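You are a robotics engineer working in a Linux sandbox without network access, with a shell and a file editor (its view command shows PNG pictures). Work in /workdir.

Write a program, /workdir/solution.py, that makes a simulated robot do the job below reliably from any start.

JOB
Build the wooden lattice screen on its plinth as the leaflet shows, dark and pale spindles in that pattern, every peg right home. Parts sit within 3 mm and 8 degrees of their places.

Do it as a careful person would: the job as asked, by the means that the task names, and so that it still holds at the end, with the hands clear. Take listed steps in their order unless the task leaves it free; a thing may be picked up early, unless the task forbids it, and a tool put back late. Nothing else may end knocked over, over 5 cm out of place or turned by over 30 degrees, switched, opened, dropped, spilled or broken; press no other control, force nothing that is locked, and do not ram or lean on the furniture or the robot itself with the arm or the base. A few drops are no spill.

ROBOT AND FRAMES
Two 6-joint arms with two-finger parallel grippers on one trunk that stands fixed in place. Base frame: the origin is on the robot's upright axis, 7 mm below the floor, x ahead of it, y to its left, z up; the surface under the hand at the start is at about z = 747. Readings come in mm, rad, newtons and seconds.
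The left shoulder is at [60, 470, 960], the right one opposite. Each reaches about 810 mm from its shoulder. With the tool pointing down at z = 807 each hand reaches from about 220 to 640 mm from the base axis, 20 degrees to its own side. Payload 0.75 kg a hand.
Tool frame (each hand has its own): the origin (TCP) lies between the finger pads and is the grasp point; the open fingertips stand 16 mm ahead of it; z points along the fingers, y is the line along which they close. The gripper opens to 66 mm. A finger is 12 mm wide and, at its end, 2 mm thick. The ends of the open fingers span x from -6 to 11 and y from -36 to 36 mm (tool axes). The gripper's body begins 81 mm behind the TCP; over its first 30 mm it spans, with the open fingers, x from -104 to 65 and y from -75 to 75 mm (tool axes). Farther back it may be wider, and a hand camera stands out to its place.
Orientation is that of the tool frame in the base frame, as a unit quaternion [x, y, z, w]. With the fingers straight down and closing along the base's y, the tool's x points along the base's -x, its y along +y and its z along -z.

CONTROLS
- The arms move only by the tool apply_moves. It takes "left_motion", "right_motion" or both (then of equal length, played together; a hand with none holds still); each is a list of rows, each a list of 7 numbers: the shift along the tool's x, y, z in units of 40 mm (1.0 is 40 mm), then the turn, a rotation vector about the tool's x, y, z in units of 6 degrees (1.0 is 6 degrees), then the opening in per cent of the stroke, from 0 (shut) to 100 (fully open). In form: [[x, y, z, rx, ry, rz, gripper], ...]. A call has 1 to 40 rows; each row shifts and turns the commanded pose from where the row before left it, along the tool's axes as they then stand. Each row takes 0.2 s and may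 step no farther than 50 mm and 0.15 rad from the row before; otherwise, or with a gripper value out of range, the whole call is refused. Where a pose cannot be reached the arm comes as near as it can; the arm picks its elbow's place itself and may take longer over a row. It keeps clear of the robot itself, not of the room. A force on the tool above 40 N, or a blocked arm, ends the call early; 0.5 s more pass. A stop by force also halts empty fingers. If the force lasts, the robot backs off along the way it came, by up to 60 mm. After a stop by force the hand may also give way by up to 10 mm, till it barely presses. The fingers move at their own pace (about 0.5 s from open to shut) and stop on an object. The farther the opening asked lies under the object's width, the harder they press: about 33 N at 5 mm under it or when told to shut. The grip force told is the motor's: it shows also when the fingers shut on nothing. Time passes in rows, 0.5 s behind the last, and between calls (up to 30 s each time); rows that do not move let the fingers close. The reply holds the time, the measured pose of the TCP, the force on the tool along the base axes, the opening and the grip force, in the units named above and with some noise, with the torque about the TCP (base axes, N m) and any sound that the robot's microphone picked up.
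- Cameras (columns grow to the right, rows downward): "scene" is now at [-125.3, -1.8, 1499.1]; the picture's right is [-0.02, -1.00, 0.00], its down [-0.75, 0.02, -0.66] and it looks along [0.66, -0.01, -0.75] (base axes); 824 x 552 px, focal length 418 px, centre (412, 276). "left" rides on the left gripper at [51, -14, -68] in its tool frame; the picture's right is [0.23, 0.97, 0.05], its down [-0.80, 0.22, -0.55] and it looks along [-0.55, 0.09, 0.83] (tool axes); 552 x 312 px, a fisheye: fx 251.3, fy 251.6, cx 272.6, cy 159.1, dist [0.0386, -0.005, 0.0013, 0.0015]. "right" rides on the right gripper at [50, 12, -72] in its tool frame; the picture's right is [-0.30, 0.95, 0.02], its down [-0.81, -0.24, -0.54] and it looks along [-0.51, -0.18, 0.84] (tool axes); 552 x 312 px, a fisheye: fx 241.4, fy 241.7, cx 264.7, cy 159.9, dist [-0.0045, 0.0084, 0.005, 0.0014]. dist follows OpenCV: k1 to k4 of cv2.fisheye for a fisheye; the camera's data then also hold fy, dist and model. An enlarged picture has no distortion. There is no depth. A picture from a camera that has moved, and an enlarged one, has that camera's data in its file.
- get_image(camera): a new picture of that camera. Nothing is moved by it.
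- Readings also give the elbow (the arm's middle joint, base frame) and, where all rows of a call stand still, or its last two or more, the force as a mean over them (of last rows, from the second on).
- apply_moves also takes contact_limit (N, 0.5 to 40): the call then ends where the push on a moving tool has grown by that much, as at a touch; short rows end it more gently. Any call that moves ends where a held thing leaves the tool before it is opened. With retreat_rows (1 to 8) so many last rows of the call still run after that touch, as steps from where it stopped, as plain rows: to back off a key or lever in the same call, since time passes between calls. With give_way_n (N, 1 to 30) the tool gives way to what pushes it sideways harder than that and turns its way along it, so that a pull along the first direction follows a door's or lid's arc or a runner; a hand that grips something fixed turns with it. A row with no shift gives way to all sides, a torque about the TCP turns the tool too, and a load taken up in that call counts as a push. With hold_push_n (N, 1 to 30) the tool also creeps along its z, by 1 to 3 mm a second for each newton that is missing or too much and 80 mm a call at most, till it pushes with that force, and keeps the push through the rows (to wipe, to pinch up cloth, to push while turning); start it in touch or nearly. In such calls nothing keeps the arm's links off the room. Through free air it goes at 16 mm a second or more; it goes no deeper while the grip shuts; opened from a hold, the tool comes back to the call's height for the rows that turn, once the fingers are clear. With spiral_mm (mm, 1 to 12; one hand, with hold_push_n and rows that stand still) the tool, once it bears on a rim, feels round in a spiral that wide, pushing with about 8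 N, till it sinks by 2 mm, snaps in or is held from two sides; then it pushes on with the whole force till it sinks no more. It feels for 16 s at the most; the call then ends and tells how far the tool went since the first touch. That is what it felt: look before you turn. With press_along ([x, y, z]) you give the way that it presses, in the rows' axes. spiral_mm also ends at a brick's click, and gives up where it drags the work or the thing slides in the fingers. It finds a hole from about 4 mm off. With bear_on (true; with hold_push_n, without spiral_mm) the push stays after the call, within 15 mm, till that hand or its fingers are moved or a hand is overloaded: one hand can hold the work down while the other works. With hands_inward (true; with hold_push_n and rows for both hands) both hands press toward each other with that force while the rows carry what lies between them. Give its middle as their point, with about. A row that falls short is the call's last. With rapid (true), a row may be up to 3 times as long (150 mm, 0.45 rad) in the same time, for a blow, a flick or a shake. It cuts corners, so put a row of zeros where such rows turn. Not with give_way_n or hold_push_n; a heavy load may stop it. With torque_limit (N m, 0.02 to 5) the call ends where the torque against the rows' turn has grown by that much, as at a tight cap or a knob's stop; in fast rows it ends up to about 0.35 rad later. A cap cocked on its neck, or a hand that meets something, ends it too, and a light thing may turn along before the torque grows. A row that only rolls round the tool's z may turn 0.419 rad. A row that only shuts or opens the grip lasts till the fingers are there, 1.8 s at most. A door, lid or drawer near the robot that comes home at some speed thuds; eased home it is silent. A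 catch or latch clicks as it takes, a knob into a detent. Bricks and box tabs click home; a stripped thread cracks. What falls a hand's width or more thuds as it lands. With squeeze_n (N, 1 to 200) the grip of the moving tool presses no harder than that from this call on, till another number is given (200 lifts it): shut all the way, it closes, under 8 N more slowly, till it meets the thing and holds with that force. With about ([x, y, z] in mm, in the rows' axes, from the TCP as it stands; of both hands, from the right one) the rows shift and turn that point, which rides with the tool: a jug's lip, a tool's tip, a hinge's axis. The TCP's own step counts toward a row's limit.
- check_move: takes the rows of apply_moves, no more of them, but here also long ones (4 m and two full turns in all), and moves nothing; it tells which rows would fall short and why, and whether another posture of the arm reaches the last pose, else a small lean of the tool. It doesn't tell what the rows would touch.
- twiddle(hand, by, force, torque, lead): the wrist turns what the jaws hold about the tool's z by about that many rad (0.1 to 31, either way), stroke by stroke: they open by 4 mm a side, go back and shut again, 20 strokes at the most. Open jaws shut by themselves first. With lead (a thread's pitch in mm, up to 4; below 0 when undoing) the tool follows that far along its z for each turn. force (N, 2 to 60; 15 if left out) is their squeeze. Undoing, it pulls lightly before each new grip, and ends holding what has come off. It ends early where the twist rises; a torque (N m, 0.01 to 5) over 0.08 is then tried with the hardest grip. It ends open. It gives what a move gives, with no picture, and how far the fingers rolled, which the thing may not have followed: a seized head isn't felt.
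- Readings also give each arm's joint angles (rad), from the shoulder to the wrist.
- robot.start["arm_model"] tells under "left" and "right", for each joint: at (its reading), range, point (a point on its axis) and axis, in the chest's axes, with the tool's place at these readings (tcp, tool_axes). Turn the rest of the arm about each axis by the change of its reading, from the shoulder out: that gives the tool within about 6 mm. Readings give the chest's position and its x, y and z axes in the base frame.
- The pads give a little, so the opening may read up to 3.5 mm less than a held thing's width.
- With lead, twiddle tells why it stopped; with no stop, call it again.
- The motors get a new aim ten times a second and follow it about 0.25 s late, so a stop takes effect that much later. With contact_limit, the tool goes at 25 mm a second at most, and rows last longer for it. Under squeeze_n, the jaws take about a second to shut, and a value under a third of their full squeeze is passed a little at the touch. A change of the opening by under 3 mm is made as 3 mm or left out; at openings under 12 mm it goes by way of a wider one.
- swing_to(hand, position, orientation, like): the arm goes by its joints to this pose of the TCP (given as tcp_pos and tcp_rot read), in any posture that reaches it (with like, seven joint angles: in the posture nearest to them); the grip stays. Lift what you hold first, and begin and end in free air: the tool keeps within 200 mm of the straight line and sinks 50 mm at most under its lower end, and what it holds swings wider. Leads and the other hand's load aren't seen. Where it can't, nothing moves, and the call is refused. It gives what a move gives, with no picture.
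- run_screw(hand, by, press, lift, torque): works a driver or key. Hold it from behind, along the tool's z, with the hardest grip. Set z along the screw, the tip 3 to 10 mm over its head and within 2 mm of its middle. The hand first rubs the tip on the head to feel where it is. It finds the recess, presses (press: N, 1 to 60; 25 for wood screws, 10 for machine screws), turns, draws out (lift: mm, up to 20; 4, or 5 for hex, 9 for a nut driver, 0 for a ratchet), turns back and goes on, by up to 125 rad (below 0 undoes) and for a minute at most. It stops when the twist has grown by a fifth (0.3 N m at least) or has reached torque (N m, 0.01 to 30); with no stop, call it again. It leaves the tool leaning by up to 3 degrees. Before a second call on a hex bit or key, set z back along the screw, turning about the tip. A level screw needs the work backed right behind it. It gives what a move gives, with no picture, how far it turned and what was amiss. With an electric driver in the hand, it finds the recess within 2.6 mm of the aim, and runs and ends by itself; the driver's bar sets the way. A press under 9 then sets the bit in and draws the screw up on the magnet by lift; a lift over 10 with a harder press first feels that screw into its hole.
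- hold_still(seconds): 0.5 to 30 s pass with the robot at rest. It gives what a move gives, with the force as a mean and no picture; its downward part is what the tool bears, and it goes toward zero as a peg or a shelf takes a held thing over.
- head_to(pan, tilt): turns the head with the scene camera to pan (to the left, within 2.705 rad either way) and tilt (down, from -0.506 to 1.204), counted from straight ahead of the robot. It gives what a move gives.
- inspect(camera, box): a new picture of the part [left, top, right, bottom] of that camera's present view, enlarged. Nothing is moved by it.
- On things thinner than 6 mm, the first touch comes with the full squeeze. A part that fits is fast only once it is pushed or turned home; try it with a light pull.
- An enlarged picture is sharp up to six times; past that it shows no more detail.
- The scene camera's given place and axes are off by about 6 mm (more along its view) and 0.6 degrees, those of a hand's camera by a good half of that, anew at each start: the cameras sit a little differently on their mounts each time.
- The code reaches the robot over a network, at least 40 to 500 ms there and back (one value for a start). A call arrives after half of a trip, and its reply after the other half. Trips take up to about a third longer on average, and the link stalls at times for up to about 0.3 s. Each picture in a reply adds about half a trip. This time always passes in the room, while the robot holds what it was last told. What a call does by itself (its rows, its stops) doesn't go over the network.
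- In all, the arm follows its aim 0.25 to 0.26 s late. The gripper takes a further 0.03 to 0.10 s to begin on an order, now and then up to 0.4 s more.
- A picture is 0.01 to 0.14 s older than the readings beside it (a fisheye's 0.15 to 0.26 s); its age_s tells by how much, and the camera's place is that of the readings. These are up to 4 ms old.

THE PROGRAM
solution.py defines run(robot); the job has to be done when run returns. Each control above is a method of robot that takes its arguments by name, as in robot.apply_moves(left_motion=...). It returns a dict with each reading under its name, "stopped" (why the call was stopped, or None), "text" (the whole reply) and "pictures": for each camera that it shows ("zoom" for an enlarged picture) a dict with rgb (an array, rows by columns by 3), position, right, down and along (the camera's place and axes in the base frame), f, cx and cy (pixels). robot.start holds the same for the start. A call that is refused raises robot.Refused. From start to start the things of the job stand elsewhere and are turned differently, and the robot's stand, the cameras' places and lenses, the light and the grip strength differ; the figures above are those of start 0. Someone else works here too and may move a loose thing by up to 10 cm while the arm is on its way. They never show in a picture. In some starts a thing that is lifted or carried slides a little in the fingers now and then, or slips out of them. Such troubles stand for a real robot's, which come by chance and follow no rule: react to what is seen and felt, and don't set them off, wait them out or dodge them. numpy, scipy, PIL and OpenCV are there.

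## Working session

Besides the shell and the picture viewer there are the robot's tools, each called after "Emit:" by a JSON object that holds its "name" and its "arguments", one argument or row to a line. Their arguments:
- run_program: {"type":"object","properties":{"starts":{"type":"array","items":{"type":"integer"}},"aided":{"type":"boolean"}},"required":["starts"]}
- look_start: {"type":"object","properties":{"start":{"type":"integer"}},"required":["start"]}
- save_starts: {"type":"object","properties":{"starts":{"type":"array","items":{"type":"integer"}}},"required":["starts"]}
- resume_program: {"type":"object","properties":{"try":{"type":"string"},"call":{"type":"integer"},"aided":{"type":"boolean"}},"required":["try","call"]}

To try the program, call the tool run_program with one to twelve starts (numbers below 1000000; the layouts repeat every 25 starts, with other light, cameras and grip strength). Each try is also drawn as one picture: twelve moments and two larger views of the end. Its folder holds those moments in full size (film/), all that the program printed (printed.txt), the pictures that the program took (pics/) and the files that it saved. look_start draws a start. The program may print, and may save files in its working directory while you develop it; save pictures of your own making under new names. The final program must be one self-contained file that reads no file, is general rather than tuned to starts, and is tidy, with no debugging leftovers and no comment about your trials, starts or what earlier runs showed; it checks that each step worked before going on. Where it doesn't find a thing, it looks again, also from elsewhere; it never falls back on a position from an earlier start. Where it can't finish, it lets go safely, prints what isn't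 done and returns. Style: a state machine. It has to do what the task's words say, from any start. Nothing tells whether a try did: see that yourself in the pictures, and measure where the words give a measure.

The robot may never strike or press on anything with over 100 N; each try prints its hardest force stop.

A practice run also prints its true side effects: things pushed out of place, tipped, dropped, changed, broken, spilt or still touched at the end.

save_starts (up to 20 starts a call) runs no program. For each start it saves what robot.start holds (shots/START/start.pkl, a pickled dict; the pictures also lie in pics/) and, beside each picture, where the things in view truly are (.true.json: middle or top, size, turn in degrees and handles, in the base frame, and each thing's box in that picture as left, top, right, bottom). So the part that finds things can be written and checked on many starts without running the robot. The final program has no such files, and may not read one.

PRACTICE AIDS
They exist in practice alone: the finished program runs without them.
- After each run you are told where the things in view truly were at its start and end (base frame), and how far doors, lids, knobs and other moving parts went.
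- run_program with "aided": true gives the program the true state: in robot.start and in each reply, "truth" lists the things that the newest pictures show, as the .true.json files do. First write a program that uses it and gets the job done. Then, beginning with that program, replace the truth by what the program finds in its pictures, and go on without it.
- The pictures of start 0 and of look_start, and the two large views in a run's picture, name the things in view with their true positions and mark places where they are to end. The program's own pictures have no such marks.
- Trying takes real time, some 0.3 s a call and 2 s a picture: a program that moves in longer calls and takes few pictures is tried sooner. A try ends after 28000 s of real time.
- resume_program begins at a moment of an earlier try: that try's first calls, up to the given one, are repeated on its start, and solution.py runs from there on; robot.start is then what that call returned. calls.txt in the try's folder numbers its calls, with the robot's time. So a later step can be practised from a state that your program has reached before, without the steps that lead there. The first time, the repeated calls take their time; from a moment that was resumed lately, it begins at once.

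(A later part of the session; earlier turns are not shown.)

```bash
cd /workdir && ls && wc -l solution.py && ls runs | tail -5
```

```text
ds
exp
pics
runs
shots
solution.py
src
src_v1
src_v2
src_v3
src_v4
src_v5
src_v6
src_v7
src_v7b
src_v8
src_v9
start0
tmp
tools
2670 solution.py
036_start63
036_start65
036_start66
036_start68
036_start69
```

```bash
cd /workdir && cat tools/build.py tools/d1.py tools/g2.py
```

```text
import sys,glob,re
# build.py final | build.py dev [exp.py]
mode=sys.argv[1]
parts=[open(f).read().strip('\n') for f in sorted(glob.glob('/workdir/src/*.py'))]
s='\n\n\n'.join(parts)+'\n'
if mode=='final':
    s=''.join(l for l in s.splitlines(True) if not l.lstrip().startswith('log(') and '# DEV' not in l)
else:
    s+='\n\n'+open('/workdir/exp/dev.py').read()
    for f in sys.argv[2:]: s+='\n\n'+open(f).read()
    s+='\nrun = dev_wrap(run)\n'
compile(s,'solution.py','exec')
open('/workdir/solution.py','w').write(s)
# unified dataset: ds/V{n}.pkl = (builder before survey, mosaic); ds/L{n}.pkl = builder after survey
exec(open('/workdir/tools/lib.py').read())
def log(*a): pass
for st in sys.argv[1:]:
    d=[os.path.basename(x) for x in glob.glob('runs/016_start'+st)+glob.glob('runs/024_start'+st)][0]
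    if d.startswith('016'):
        head,arms,mat,mosaic,V,leaf=load_state('runs/%s/survey2.pkl'%d)
        for v in mosaic+V:
            if 'blinds' not in v.__dict__: v.blinds=carry_planes(inverse(v.pose),v.__dict__.get('solids',np.zeros((0,6,4))))
        B=Bench.__new__(Bench); B.mat=mat; B.arms=arms; B.head=head; B.plinth=None; B.shapes=make_shapes(.96); B.loose=[]; B.places=[]; pose=mat.pose
        B.fixtures=[slab(pose, (0, 0, -55), (900, 1200, 50)), slab(frame(), (-20, 0, 740), (200, 600, 95)),slab(pose, (0, -700, 0), (400, 200, 60)), slab(pose, (0, 700, 0), (400, 200, 60))]
        b=Builder.__new__(Builder); b.bench=B; b.setbacks=0; b.shunned=[]; b.views=V[:4]+V[9:13]
        for v in leaf:
            c=card_corners(v)
            if c is not None and read_pattern(v,c): b.pattern=read_pattern(v,c); B.fixtures.append(card_in_room(v,c,mat.z)); break
    else: b,mosaic=load_state('runs/%s/survey.pkl'%d); B=b.bench
    save_state((b,mosaic),'ds/V%s.pkl'%st)
    t0=time.time(); QS.clear(); B.mosaic=lambda p:mosaic; b.survey(); del B.mosaic; save_state(b,'ds/L%s.pkl'%st)
    F=B.built+B.loose; T=truth_of(d)
    A=np.array([t.middle for t in F if t.kind in('plinth','stile')]); C=np.array([min((t['centre'] for t in T),key=lambda c:norm(a-c)) for a in A])
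    M=cv2.estimateAffinePartial2D(np.float32(C[:,:2]),np.float32(A[:,:2]),method=cv2.LMEDS)[0]
    for t in T: t['p']=np.r_[M@np.r_[t['centre'][:2],1],t['centre'][2]+(A-C)[:,2].mean()]
    bad=[(t['name'],t['centre']) for t in T for f in [min(F,key=lambda f:norm(f.middle-t['p']))] if norm(f.middle-t['p'])>4 or (f.tone and f.tone[0]!=t['name'][0])]
    false={kind:round(max([q for k,q,s,p in QS if k==kind and s>.45 and all(norm(p-f.pose[:3,3])>30 for f in F if f.kind==kind)],default=0),2) for kind in SURE}
    true={kind:round(min([getattr(f,'quality',1) for f in F if f.kind==kind],default=0),2) for kind in SURE}; true['plinth']=max(q for k,q,s,p in QS if k=='plinth')
    print(st,len(F),{k:B.missing(k) for k in KIT if B.missing(k)},bad,' '.join('%s %d/%d'%(k[:3],100*true[k],100*false[k]) for k in SURE if k!='stile'),'%.0fs'%(time.time()-t0),flush=True)
    print('   seated',sorted(int(100*q) for k,q,s,p in QS if k=='seated'),flush=True)
# plan all steps offline
exec(open('/workdir/tools/lib.py').read())
def log(*a): pass
for st in sys.argv[1:]:
    b=load_state('ds/L%s.pkl'%st); B=b.bench; B.places=places_of(b.pattern,B); b.searches=1; out=[]; t0=time.time()
    for k in range(40):
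        n=b.choose().__name__
        if n=='finish': break
        if n=='search':
            if any(str(t)==str(b.to_do[0]) for t in B.loose): out.append('NONE:'+str(b.to_do[0])); save_state(b,'tmp/none_%s_%d.pkl'%(st,len(B.built)))
            b.to_do[0].filled=True; continue
        J=b.job; p=J.give.thing; B.loose.remove(J.take.thing); h=J.take.hold.name
        if J.cost>4.5 or p.kind!='spindle': out.append('%s%s%s%.0f'%('!'*(str(p)!=str(b.to_do[0])),p.kind[:2],b.arm.side[0].upper(),J.cost)+('(%d,%d)'%h[1:3] if p.kind=='stile' else '' if p.kind=='spindle' else '(%d)'%h[0][0])+'s'*(h[3]>0)+'k'*(h[4]!=0)+('' if p.base is B.plinth else '>' if p.risk<3 else '_'))
        if p.base is B.plinth: p.filled=True; b.legs=0
        else: B.loose.append(Thing(p.kind,p.shape,p.pose,p.tone))
    print(st,' '.join(out),'n=%d %.0fs'%(k,time.time()-t0),flush=True)
```

```bash
cd /workdir && cp -r src src_v10 && (timeout 500 python3 tools/d1.py 0 & timeout 500 python3 tools/g2.py 17 ; wait) ; df -h /workdir | tail -1
```

```text
17 baL2(-26) baL3(-26) spR6> stL1(-24,180) stR6(-80,90) raL4(-60) crR5(-12)> crL2(-12) n=24 53s
0 21 {} [] pli 82/57 rac 76/67 bar 83/47 rai 88/73 cre 80/47 spi 53/44 59s
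   seated [23, 24, 25, 26, 26, 27, 27, 28, 28, 30, 30, 32]
/dev/vda        252G   50G   32G  62% /
numpy/_core/fromnumeric.py:3860: RuntimeWarning: Mean of empty slice.
  return _methods._mean(a, axis=axis, dtype=dtype,
numpy/_core/_methods.py:144: RuntimeWarning: invalid value encountered in scalar divide
  ret = ret.dtype.type(ret / rcount)
```

```bash
cd /workdir && cat src/80_builder.py
```

```text
# ---------------------------------------------------------------- the job

ENTRY = {"spindle": 9.0, "bar": 9.0, "stile": 12.0, "rail": 28.0, "crest": 10.0}
# The stages by which a stile takes the tongues of the bars. Each has the stile's turn and then, for the lower
# and the upper tongue, how far the foremost lip of the groove reaches past its end and pushes it aside.
OUTSIDE, BESIDE, TOUCHING, AROUND = np.array([(0.5, -4, -4.3, -4, -4.3), (0.5, 2.3, -4.3, 2.5, -4.3),
                                              (0.45, 2.3, 0.8, 2.5, 2.6), (0.08, 3.7, 1.1, 4, 3.0)])


def places_of(pattern, bench):
    """The places on the plinth, in the leaflet's order. A row begins where it is farthest from the arms."""
    shapes, plinth, steps = bench.shapes, bench.plinth, []
    reaches = np.min([norm(carry(plinth.pose, plinth.shape.holes[:4, :3]) - arm.shoulder) for arm in bench.arms], 0)
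    for row, tones in enumerate(pattern):
        if row:
            steps.append(("bar", None, 0, 4 + 60 * row))
        steps += [("spindle", tones[k], COLUMNS[k], 44 + 60 * row) for k in np.argsort(-reaches)]
    steps += [("stile", None, x, 24) for x in POSTS] + [("rail", None, 0, 184), ("crest", None, 0, 202)]
    scale = plinth.shape.scale
    return [Place(kind, shapes[kind], tone, plinth, frame(about_z(np.pi * (x > 0)), (scale * x, 0, scale * z)))
            for kind, tone, x, z in steps]


class Builder:
    """The state machine. Each state returns the next one, and a setback leads to recover."""

    def __init__(self, robot):
        self.bench = Bench(robot)
        self.views, self.pattern = None, None
        self.job, self.arm, self.grip, self.error = None, None, None, np.eye(4)
        self.setbacks, self.searches, self.legs, self.tries = 0, 0, 0, 0
        self.shunned, self.engaged, self.blind = [], False, False
        self.more_push, self.grope = 0.0, np.zeros(3)

    def run(self):
        state = self.calibrate
        while state is not None:
            checkpoint(self, state)  # DEV
            try:
                state = state()
            except (Setback, self.bench.robot.Refused, ValueError, cv2.error) as setback:
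                print(f"In state {state.__name__}: {setback}.")
                log("SETBACK", state.__name__, setback)
                self.setbacks += 1
                state = self.recover if self.setbacks < 10 else self.give_up

    # getting ready

    def calibrate(self):
        """Takes the measure of the robot and the mat, with the head turned another way at each new attempt."""
        self.views = self.bench.calibrate((0.0, 0.12, -0.12)[self.setbacks % 3])
        return self.read_leaflet

    def read_leaflet(self):
        bench = self.bench
        for radius in (260, 300, 235, 350):
            view = bench.head.look(carry(bench.mat.pose, [300, 0, 0]), radius)
            corners = card_corners(view)
            self.pattern = None if corners is None else read_pattern(view, corners)
            if self.pattern is not None:
                bench.fixtures.append(card_in_room(view, corners, bench.mat.z))
                return self.survey
        raise Setback("the leaflet cannot be read")

    def survey(self):
        bench = self.bench
        mosaic = bench.mosaic(bench.mat.pose)
        bench.find_plinth(mosaic, self.views)
        bench.find_loose(mosaic, self.views)
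        bench.places = places_of(self.pattern, bench)
        self.views = None  # DEV
        return self.choose

    # fetching a part

    @property
    def to_do(self):
        return self.bench.to_do

    def stops_for(self, part, arms):
        """Where a part may wait near some arms: on the mat, or a stile also in a rack's free socket."""
        bench = self.bench
        stops = open_places(part, bench.mat, arms, bench.things, 1 if part.kind == "stile" else 2)
        racks = [thing for thing in bench.loose if thing.kind == "rack" and part.kind == "stile"]
        for rack, k in itertools.product(racks, range(8)):
            seat = frame(about_z(k * np.pi / 4), part.shape.scale * STILE_HOLE)
            socket = Place("stile", part.shape, None, rack, seat)
            if not overlaps(socket, [thing for thing in bench.loose if thing not in (part, rack)]):
                stops.append(socket)
        return stops

    def plan(self, parts, places):
        """The cheapest transfer, with the more stops to choose from the harder it is."""
        bench = self.bench
        if parts[0].toppled:
            places = [stop for arm in bench.arms for stop in self.stops_for(parts[0], [arm])]
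        job = Transfer(bench.arms, parts, places, bench.things, self.shunned)
        if job.cost > 4.5 and not parts[0].toppled:
            job.add_stops(self.stops_for(parts[0], bench.arms))
        if job.cost > 9 and not parts[0].toppled:
            job.add_stops([stop for arm in bench.arms for stop in self.stops_for(parts[0], [arm])])
        job.stances = job.obstacles = job.onward = None  # DEV
        return job if job.take else None

    def plan_aside(self, thing, spot):
        """A transfer that takes a thing away from a spot."""
        stops = [stop for arm in self.bench.arms for stop in self.stops_for(thing, [arm])]
        return self.plan([thing], [stop for stop in stops if norm(stop.skin - spot).min() > 90])

    def choose(self):
        """Plans how a part gets to the next place. What is in the way is moved aside first."""
        if self.bench.leaning:
            return self.straighten
        if not self.to_do:
            return self.finish
        place, loose = self.to_do[0], [thing for thing in self.bench.loose if thing.kind != "rack"]
        parts = [thing for thing in loose if str(thing) == str(place)]
        parts.sort(key=lambda part: part.middle @ place.pose[:3, 0])
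        alike = len(parts) > 1 and place.kind != "stile" and not any(part.toppled for part in parts)
        choices = [parts] if alike else [[part] for part in parts]
        stray = next((thing for thing in loose if gaps(thing.skin, solids_of([place])).min() < 3), None)
        if stray is None:
            self.job = next(filter(None, (self.plan(choice, [place]) for choice in choices)), None)
        else:
            self.job = self.plan([stray], [place]) if stray in parts else self.plan_aside(stray, place.middle)
        if self.job is None and self.searches:
            near = {(thing, part): norm(thing.skin - part.middle).min()
                    for part in parts for thing in loose if thing is not part}
            pairs = [pair for pair in sorted(near, key=near.get) if near[pair] < 80]
            jobs = (self.plan_aside(thing, part.middle) for thing, part in pairs)
            self.job = next(filter(None, jobs), None)
        if self.job is None or self.legs > 12:
            return self.search
        self.arm, self.legs, self.tries = self.job.take.arm, self.legs + 1, 0
        log("JOB", len(self.bench.built), self.job.take.thing, self.arm.side, "cost %.1f" % self.job.cost, self.job.take.hold.name, "from", self.job.take.thing.middle, "to", self.job.give.thing.middle, "" if self.job.give.thing is place else "VIA", self.job.take.joints, self.job.give.joints)
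        return self.approach

    def locate(self, part):
        """Looks whether a part by the hand is still there. Returns its pose."""
        bench = self.bench
        views = [self.arm.look(), bench.head.look(part.middle, part.size / 2 + 25)]
        solids = solids_of([thing for thing in bench.loose + (bench.leaning or bench.built) if thing is not part])
        reckoned = views[0].pose
        self.error = bench.register(views[0]).pose @ inverse(reckoned)
        spread = (1.5, 1.5, 1, *[150 / part.size] * 3)
        fit = Fit(part.shape, part.pose, spread, views, solids, frame(position=part.middle))
        log("  refit", [(len(s.weights), round(float(s.weights.mean()), 2)) for s in fit.sights], deg6(step_between(part.pose, fit.pose)), "err", carry(self.error, part.middle) - part.middle)
        note_sights(fit.sights)  # DEV
        if fit.quality < SURE[part.kind] - 0.12:
            bench.forget(part)
            raise Setback(f"the {part} is no longer where it was")
        part.pose = fit.pose
        return fit.pose @ groove_turn(part, views, solids, 0.3) if part.kind == "stile" else fit.pose

    def approach(self):
        """Brings the open hand over the part."""
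        bench, arm, take = self.bench, self.arm, self.job.take
        for other in bench.arms:
            if other is not arm:
                bench.park(other)
        bench.travel(arm, take.hover)
        arm.set_grip(take.opening)
        self.shunned.append(take.tool)
        pose = self.locate(take.thing)
        as_planned, take.thing.pose = np.allclose(take.thing.pose, pose), pose
        return self.grasp if as_planned else self.choose

    def grasp(self):
        """Lowers the fingers round the part by short steps and shuts them. They let go if it is not as expected."""
        arm, take, part = self.arm, self.job.take, self.job.take.thing
        tool = inverse(self.error) @ part.pose @ take.relative
        arm.glide(shifted(tool, 0.55 * take.way_out), 8)
        arm.settle(shifted(tool, 0.5 * take.way_out), PINCH, (1.5, 1.5, 5, 0.03, 0.03, 0.03))
        try:
            if part.kind != "spindle":
                self.locate(part)
            for share in (0.2, 0):
                arm.glide(shifted(tool, share * take.way_out), 5)
                log("  at part", deg6(step_between(arm.pose, shifted(tool, share * take.way_out))))
                if arm.stopped or norm(step_between(arm.pose, shifted(tool, share * take.way_out))[:3]) > 7:
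                    raise Setback(f"the fingers do not get round the {part}")
            arm.settle(tool, PINCH, (1.2, 1.2, 1.2, 0.02, 0.02, 0.02), 3)
            arm.set_grip(0)
            log("  shut", arm.opening, take.hold.width)
            self.check_grip()
            if part.kind != "spindle" and not take.hold.skewed:
                self.locate(part)
        except Setback:
            self.let_go(take)
            raise
        self.grip = inverse(take.relative)
        self.bench.forget(part)
        return self.lift

    def let_go(self, stance):
        self.arm.set_grip(stance.opening)
        self.grip = None
        self.arm.glide(shifted(self.arm.pose, stance.way_out), 10)

    def lift(self):
        """Lifts the part. One that stands askew is first drawn along its pegs; one that slides is planned anew."""
        start, axis = self.arm.pose, self.held.pose[:3, 2]
        if 0.85 < abs(axis[2]) < 0.985:
            self.arm.glide(shifted(start, 10 * axis / axis[2]), 3)
        self.arm.glide(shifted(start, 42 * UP), 10)
        self.check_load()
        self.shunned.pop()
        if self.grips_by(self.job.take.hold):
            return self.redirect if self.job.take.hold.skewed else self.carry
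        self.lift_clear()
        return self.redirect

    def grips_by(self, hold):
        """Whether the fingers are as far apart as a hold has them."""
        return -6 < self.arm.opening - hold.width < 3 and not self.arm.empty

    def check_grip(self):
        if not self.grips_by(self.job.give.hold):
            raise Setback(f"the {self.place} does not sit in the fingers")

    def check_load(self):
        if self.arm.empty:
            raise Setback(f"the {self.place} has slipped out of the fingers")

    @property
    def held(self):
        """The part in the fingers, in the arm's reckoning."""
        part = self.job.take.thing
        return Thing(part.kind, part.shape, self.arm.pose @ self.grip, part.tone)

    @property
    def load(self):
        """Points of the part in the fingers, in the tool frame."""
        return np.zeros((0, 3)) if self.grip is None else carry(self.grip, box_points(self.held.shape.boxes, 16))

    def doubt(self, size):
        """How the part may have moved in the fingers."""
        turns = (2, 6, 2) if self.held.kind == "spindle" else (1.2, 2, 1)
        return Doubt(self.arm.pose @ PINCH, size * np.array([2, 0.7, 2, *turns]))

    def carry(self):
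        """Brings the part over its place."""
        give, place = self.job.give, self.job.give.thing
        over = self.arm.reach(shifted(give.tool, self.offset(ENTRY[place.kind] + 16, 20)), give.joints)
        if over is None:
            raise Setback("the place is out of reach")
        self.engaged, self.error, self.grope = False, np.eye(4), np.zeros(3)
        self.more_push = 0.8 * any(thing.kind == "stile" for thing in self.bench.built)
        self.bench.travel(self.arm, over, self.load)
        self.check_load()
        return self.align if place.pegged else self.set_down

    # fitting it

    @property
    def place(self):
        return self.job.give.thing

    @property
    def entry(self):
        return ENTRY[self.place.kind] * self.place.shape.scale

    def offset(self, height, outward=0.0):
        """From the place to a point over it. A stile comes from outside, for the bars' tongues to enter its groove."""
        return height * UP - outward * self.place.pose[:3, 0] * self.place.tongued

    def gauge(self, size):
        """Measures the held part against its place. Returns how far its ends are from theirs, in the base's axes."""
        self.check_grip()
        place = self.job.give.thing
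        gauging = self.bench.gauge(self.arm, place, self.held, self.doubt(size), self.error)
        if gauging.quality < 0.4:
            gauging = self.bench.gauge(self.arm, place, self.held, self.doubt(3), self.error)
        if gauging.quality < 0.35:
            raise Setback(f"the {place.kind} in the fingers cannot be made out")
        self.error, self.grip = gauging.error, inverse(self.arm.pose) @ gauging.pose
        self.blind = len(gauging.sights) < 3
        return misfit(place, self.error @ gauging.pose)

    def tool_for(self, pose):
        """The tool pose that puts the held part at a pose."""
        return inverse(self.error) @ pose @ inverse(self.grip)

    @property
    def foot(self):
        """The point of the held part that meets its seat first."""
        ends = carry(self.held.pose, ends_of(self.place.shape))
        return ends[ends[:, 2].argmin()] if self.place.kind in ("spindle", "stile") else ends.mean(0)

    @property
    def inward(self):
        """The way to aim off, since the soft arm lets a peg that meets something slip the other way."""
        return unit((self.arm.links(self.arm.joints)[1] + 0.1 * self.arm.shoulder - 1.1 * self.foot) * [1, 1, 0])

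    @property
    def height(self):
        """How far the held part is over its place."""
        return misfit(self.place, self.error @ self.held.pose)[:, 2].mean()

    def bring(self, offset, step=6.0, precision=None, free=True):
        """Moves the held part to an offset from its place, and trims it there to within so many mm."""
        arm, place = self.arm, self.place
        tool = self.tool_for(shifted(nearest_twin(place, self.held.pose), offset))
< truncated lines 304-306 >
...{"spindle": (0.05, 0.05, 0.2), "stile": (0.015, 0.015, 0.06)}.get(place.kind, (0.02, 0.02, 0.008))
            arm.settle(tool, frame(position=local(arm.pose, self.foot)), precision * np.array([1, 1, 2.5, *turns]), 7)
        log("  brought", offset, "now", misfit(place, self.error @ self.held.pose).ravel(), "out", unit((self.foot - arm.shoulder)[:2]))

    def align(self):
        """Lines the part up just over its holes."""
        outward = 11 * (self.place.tongued and not self.engaged)
        self.gauge(1)
        tool, balls = self.tool_for(nearest_twin(self.place, self.held.pose)), gripper_balls(round(self.arm.opening))
        room = Obstacles(self.bench.things).clearance(carry_balls(tool, balls[balls[:, 2] < -20]))
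        if room < 2 or norm(step_between(tool, self.job.give.tool)[3:]) > 0.25:
            self.lift_clear()
            return self.redirect
        self.bring(self.offset(self.entry + 7, outward))
        self.gauge(0.4)
        return self.engage if outward else self.insert

    @property
    def side(self):
        """The side from which a stile is turned in."""
        return np.sign(TURN_SHARES[self.job.give.lead_in])

    def lip(self, side):
        """Where a lip of the raised stile's groove passes the two bars, in the stile's frame."""
        return self.place.shape.scale * np.array([(12, -4.65 * side, z) for z in (50, 110)]) - (self.entry + 6) * UP

    def depths(self, tongues):
        """How far the hindmost lip reaches past the end of each tongue."""
        return local(self.place.pose, carry(self.error @ self.held.pose, self.lip(-self.side)))[:, 0] - tongues

    def at_tongues(self, stage, tongues):
        """The tool pose for a stage of turning a stile in."""
        scale, angle = self.place.shape.scale, stage[0] * TURN_SHARES[self.job.give.lead_in]
        depths = stage[1::2] - 4.6 * (stage[0] - abs(angle))
        low, high = np.c_[tongues + depths, (stage[2::2] + self.more_push - 3.9 * scale) * self.side]
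        lean = turn(np.cross(UP, np.r_[high - low, 0]) / (60 * scale))
        lip = frame(lean @ about_z(angle), (*low, 50 * scale))
        return self.tool_for(self.place.pose @ lip @ frame(position=-self.lip(self.side)[0]))

    def pass_through(self, stages, tongues):
        arm = self.arm
        arm.follow([arm.nearest_posture(self.at_tongues(stage, tongues), arm.joints) for stage in stages])
        log("  stage", stages[-1][0], "lip miss", (carry(arm.pose @ self.grip, self.lip(self.side)) - carry(self.at_tongues(stages[-1], tongues) @ self.grip, self.lip(self.side))).dot(self.place.pose[:3, :2] * [1, self.side]).ravel())

    def engage(self):
        """Brings the stile before the tongues, turned so that one lip of its groove comes first."""
        bench = self.bench
        if bench.sway([bench.look_at_lattice(self.place)], 6) is not None:
            raise Setback("the lattice leans")
        self.arm.glide(self.at_tongues(OUTSIDE, bench.tongues(self.place, self.held)))
        self.gauge(0.5)
        return self.turn_in

    def turn_in(self):
        """Lays one lip against the tongues and turns the other round them. If a bar is pushed along, it backs off."""
        tongues = self.bench.tongues(self.place, self.held)
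        lip = self.grip @ frame(position=self.lip(self.side).mean(0))
        for start, stage in ((OUTSIDE, BESIDE), (BESIDE, TOUCHING)):
            self.pass_through(np.linspace(start, stage, 5)[1:], tongues)
            self.arm.settle(self.at_tongues(stage, tongues), lip, (0.7, 0.7, 2.5, 0.012, 0.012, 0.05))
        stages = np.linspace(TOUCHING, AROUND, 10)
        for way in (stages[1:7], stages[7:], stages[-1:], stages[-1:]):
            self.pass_through(way, tongues)
            pushed = self.bench.tongues(self.place, self.held) - tongues
            log("  turned: depths", self.depths(tongues + pushed), "pushed", pushed)
            self.engaged = len(way) < 6 and self.depths(tongues + pushed).min() > 1.6
            if self.engaged:
                self.gauge(0.5)
                return self.insert
            if pushed.max() > 1.3:
                break
        way_back = np.vstack([np.linspace(way[-1], TOUCHING, 10), np.linspace(TOUCHING, BESIDE, 8), OUTSIDE])
        self.pass_through(way_back, tongues)
        tipped = pushed[1] > pushed[0] + 0.7
        self.more_push += -1.5 if tipped else 1.1
        return self.try_again

    def enter(self, mouth):
        """Lowers the part past the height at which pegs meet their holes. Returns whether they were worked in."""
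        self.bring((mouth - 5) * UP + 0.8 * self.inward + self.grope, 2.5, free=False)
        for push in (0.2, 0.5):
            if self.height > mouth - 2.5:
                across = np.cross(UP, self.inward)
                forces = [push * self.inward + side * across - 2 * UP for side in (0, 0, 0.3, -0.3, 0)]
                self.arm.press(self.foot, forces)
                log("  pressed", misfit(self.place, self.error @ self.held.pose).ravel())
        return self.height < mouth - 2.5

    def insert(self):
        """Lowers the part home. If a peg misses its hole, the part is lifted again.

        Where the cameras do not show the peg over its hole, each new try gropes to another side.
        """
        self.bring((self.entry + 3) * UP + 0.5 * self.inward + self.grope, 3, 0.55)
        entered = self.enter(self.entry)
        if entered and self.place.kind == "rail":
            misses = self.gauge(0.6)
            log("  half", misses.ravel())
            entered = misses[:, 2].max() < self.entry - 1.5 and self.enter(ENTRY["spindle"])
        if entered:
            self.bring(-0.5 * UP + self.grope, 3, free=False)
        misses = self.gauge(0.6) - self.grope
        log("  inserted", misses.ravel())
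        height, aside = misses[:, 2].max(), norm(misses[:, :2])
        if height < 5.5 and aside.min() < 2.5 + 1.5 * (abs(height) < 3.5) and aside.max() < 6:
            return self.release
        self.arm.glide(shifted(self.arm.pose, (self.entry + 8 - misses[:, 2].min()) * UP), 5)
        self.grope = about_z(2.4 * self.tries)[:, 0] * (2.2 + 0.15 * self.tries) * self.blind
        return self.try_again

    def try_again(self):
        self.tries += 1
        log("AGAIN", self.tries)
        if self.tries > 5:
            raise Setback(f"the {self.place} does not go home")
        return self.align

    def measure_grip(self):
        """Measures how the part sits in the fingers, even if it has turned or slid far in them."""
        bench, arm, part = self.bench, self.arm, self.held
        views = [arm.look(), bench.head.look(part.middle, part.size / 2 + 25)]
        reckoned, doubt, fits = views[0].pose, self.doubt(1.5), []
        self.error = bench.register(views[0]).pose @ inverse(reckoned)
        taken, grips = self.job.take.hold, [self.grip]
        if taken.skewed:
            grips.append(inverse(taken.square) @ taken.tool @ self.grip)
        if not self.grips_by(self.job.give.hold):
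            grips += [inverse(arm.pose) @ shifted(part.pose, -slide * UP) for slide in (10, 20, 30, 42, 55, 70)]
        for pivot in np.radians([0, -20, 20, -40, 40, -60, 60]):
            for grip in grips:
                start = self.error @ doubt.about @ frame(about_y(pivot)) @ inverse(PINCH) @ grip
                fits.append(Fit(part.shape, start, doubt.spread, views, about=doubt.about))
            if best_fit(fits).quality > 0.55:
                break
        fit = best_fit(fits)
        log("  held", [round(f.quality, 2) for f in fits], deg6(step_between(part.pose, fit.pose)))
        note_sights(fit.sights)  # DEV
        if fit.quality > 0.35:
            self.grip = inverse(self.error @ arm.pose) @ fit.pose

    def set_down(self):
        """Sets the part on the mat."""
        self.measure_grip()
        self.bring(5 * UP, precision=1.0)
        self.bring(-1 * UP, 2)
        return self.release

    def release(self):
        self.let_go(self.job.give)
        return self.recover if self.place.roll > 0.3 else self.check

    def check(self):
        """Sees that the part sits in its place, now that the hand is off it."""
        bench, place = self.bench, self.place
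        views = [self.arm.look(), bench.head.look(place.middle, place.size / 2 + 25)]
        views[0].pose = self.error @ views[0].pose
        fit = Fit(place.shape, place.pose, (1, 1, 1.5, *[120 / place.size] * 3), views,
                  solids_of(bench.built + bench.loose, -0.2), frame(position=place.middle))
        misses = seen_misfit(place, fit.pose, views[1])
        log("  check", [(len(s.weights), round(float(s.weights.mean()), 2)) for s in fit.sights], misses.ravel())
        note_sights(fit.sights)  # DEV
        if fit.quality < SURE[place.kind] - 0.12:
            raise Setback(f"the {place} is not where it was let go")
        if place.base is not bench.plinth or norm(misses).max() > 2.8:
            bench.loose.append(Thing(place.kind, place.shape, fit.pose, place.tone))
            if place.base is bench.plinth:
                raise Setback(f"the {place} does not sit right")
            return self.choose
        place.filled = True
        self.setbacks, self.searches, self.legs = max(self.setbacks - 2, 0), 0, 0
        return self.choose if self.to_do and self.to_do[0].kind == place.kind == "spindle" else self.review

    def review(self):
        """Looks the screen over before more is put on it."""
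        self.bench.park(self.arm)
        before = self.to_do
        self.bench.review()
        if self.to_do != before or self.bench.leaning:
            raise Setback("parts have left their places")
        return self.choose

    # setbacks and ends

    def lift_clear(self):
        """Takes the hand up and away from what it is at, with what it holds."""
        arm = self.arm
        if arm.empty:
            self.grip = None
        if Obstacles(self.bench.things).clearance(arm_balls(arm, arm.joints, tool_balls(arm, self.load))) > 30:
            return
        ways = [45 * unit(UP - arm.pose[:3, 2])] if self.grip is None else [35 * UP, self.offset(5, 20)]
        for way in ways:
            path = arm.line(arm.pose, shifted(arm.pose, way), 6, arm.joints)
            if path is not None:
                arm.follow(path, False)

    def recover(self):
        """Gets the hands out of the way, and takes stock of the screen and of all that lies about."""
        bench, views = self.bench, []
        if not bench.places:
            return self.calibrate
        if self.arm is not None:
            spot = np.r_[self.arm.pose[:2, 3], bench.mat.z + 20]
            self.lift_clear()
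            if self.grip is not None:
                self.measure_grip()
            bench.park(self.arm, self.load)
        for arm in bench.arms:
            bench.park(arm)
        mosaic = bench.mosaic(bench.mat.pose)
        bench.follow_plinth(mosaic)
        bench.review()
        if self.arm is not None and self.grip is None:
            views = bench.views_round(self.arm, spot)
        bench.find_loose(mosaic, views)
        return self.choose if self.grip is None else self.redirect

    def redirect(self):
        """Plans anew for the part as it now sits in the fingers: to its place at first, or else to the mat."""
        bench, arm, place = self.bench, self.arm, self.place
        self.measure_grip()
        self.tries += 1
        pose, as_taken = self.held.pose, self.grips_by(self.job.take.hold)
        places = self.stops_for(self.held, [arm])
        steps = {stop: step_between(nearest_twin(stop, pose), pose) / np.repeat([500, 5], 3) for stop in places}
        places.sort(key=lambda stop: stop.risk + norm(steps[stop]))
        is_open = gaps(place.skin, solids_of(bench.loose)).min(initial=FAR) > 3 and place not in self.to_do[1:]
        if self.tries < 4 and as_taken and is_open and not bench.leaning:
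            places.insert(0, place)
        elif self.tries > 3:
            self.shunned.append(self.job.give.tool)
            places.sort(key=lambda stop: stop.pegged and self.tries > 8)
        hold = Hold(inverse(self.grip), self.job.take.hold.width if as_taken else arm.opening + 1.5)
        obstacles = Obstacles(bench.things)
        for place in places:
            give = best_stance(arm, place, hold, obstacles)
            if give is not None:
                self.job.give = give
                log("REDIRECT", place.middle, give.cost)
                return self.carry
        return self.put_back

    def put_back(self):
        """Takes the part back to where it came from."""
        arm, take = self.arm, self.job.take
        tool = nearest_twin(take.thing, take.tool @ self.grip) @ inverse(self.grip)
        tool = take.tool if arm.reach(tool) is None else tool
        self.bench.travel(arm, arm.nearest_posture(shifted(tool, 42 * UP), take.joints), self.load)
        arm.glide(tool, 4, False)
        self.let_go(take)
        return self.recover

    def straighten(self):
        """Takes a leaning lattice by its last part, and sets it upright."""
        bench, place = self.bench, self.bench.built[-1]
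        things = [thing for thing in bench.things if thing is not place]
        job = Transfer(bench.arms, bench.leaning[-1:], [place], things, self.shunned)
        if job.take is None:
            return self.give_up
        self.job, self.arm = job, job.take.arm
        job.stances = job.obstacles = job.onward = None  # DEV
        log("STRAIGHTEN", job.cost, job.take.hold.name, self.arm.side)
        self.approach()
        self.grasp()
        self.bring(2 * UP, 3, free=False)
        self.bring(-0.5 * UP, 2, free=False)
        bench.leaning = []
        self.release()
        return self.review

    def search(self):
        """Looks again for a part that is missing or cannot be got at, each time from other places."""
        bench = self.bench
        log("SEARCH", self.searches, self.to_do[0])
        if self.searches == len(SEARCH_SPOTS):
            return self.give_up
        spot, self.searches = SEARCH_SPOTS[self.searches], self.searches + 1
        views = [view for arm in bench.arms for view in bench.views_round(arm, bench.on_side(arm, spot))]
        bench.find_loose(bench.mosaic(bench.mat.pose), views)
        return self.choose

    def finish(self):
        for arm in self.bench.arms:
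            self.bench.park(arm)
        print("The lattice screen is built.")

    def give_up(self):
        """Lets go safely, and tells what is not done."""
        try:
            if self.grip is not None:
                self.lift_clear()
                self.put_back()
            for arm in self.bench.arms if self.bench.fixtures else []:
                self.bench.park(arm)
        except (Setback, self.bench.robot.Refused) as setback:
            print(f"While letting go: {setback}.")
        print("The screen is not finished. Not in place:", ", ".join(map(str, self.to_do)) or "any part")


def run(robot):
    Builder(robot).run()
```

```bash
cd /workdir && python3 tools/build.py final && python3 tools/names.py && wc -l solution.py && grep -n "log(\|DEV\|note_sights\|checkpoint" solution.py | head; md5sum solution.py; du -sh runs; df -h /workdir | tail -1
```

```text
undefined set()
attrs ['Refused', '__name__', 'apply_moves', 'default_rng', 'get_image', 'head_to', 'hold_still', 'inspect', 'solve', 'svd', 'swing_to']
unused ['__call__', '__str__']
2670 solution.py
472:    return np.log(np.asarray(rgb, np.float32) + 4)
484:    logs = logs[(logs[:, 1] > np.log(40)) & (logs[:, 1] < np.log(235))]
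895:        red, green, blue = cv2.split(np.log(rgb.astype(np.float32) + 14))
1415:    dark = [(view.edges.tones[..., 0] < np.log(125)) & (view.edges.tones[..., 1] > 0.33) for view in views]
3319798e72b9dacb99c6b94af5f0f4c6  solution.py
47G	runs
/dev/vda        252G   50G   32G  62% /
```

```bash
cd /workdir && du -sm runs/* | sort -n | tail -30; du -sm runs/036_start51/*
```

```text
891	runs/035_start54
897	runs/035_start56
901	runs/025_start43
911	runs/033_start27
942	runs/035_start60
971	runs/036_start51
988	runs/035_start59
990	runs/034_start34
998	runs/030_start37
1001	runs/035_start49
1025	runs/032_start25
1041	runs/025_start38
1044	runs/035_start48
1058	runs/033_start57
1067	runs/025_start45
1088	runs/030_start53
1098	runs/036_start62
1122	runs/036_start69
1147	runs/034_start36
1150	runs/030_start32
1153	runs/034_start41
1159	runs/036_start61
1172	runs/025_start33
1185	runs/030_start58
1205	runs/034_start39
1227	runs/025_start28
1292	runs/030_start25
1321	runs/034_start35
1341	runs/035_start70
1432	runs/034_start42
1	runs/036_start51/calls.txt
4	runs/036_start51/film
2	runs/036_start51/film.png
20	runs/036_start51/fits
1	runs/036_start51/out.txt
197	runs/036_start51/pics
1	runs/036_start51/printed.txt
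2	runs/036_start51/rec.pkl
1	runs/036_start51/solution.py
747	runs/036_start51/st
```

```bash
cd /workdir && rm -rf runs/025_*/st runs/030_*/st runs/032_*/st runs/033_*/st runs/034_*/st && df -h /workdir | tail -1; md5sum solution.py
```

```text
/dev/vda        252G   30G   52G  37% /
3319798e72b9dacb99c6b94af5f0f4c6  solution.py
```

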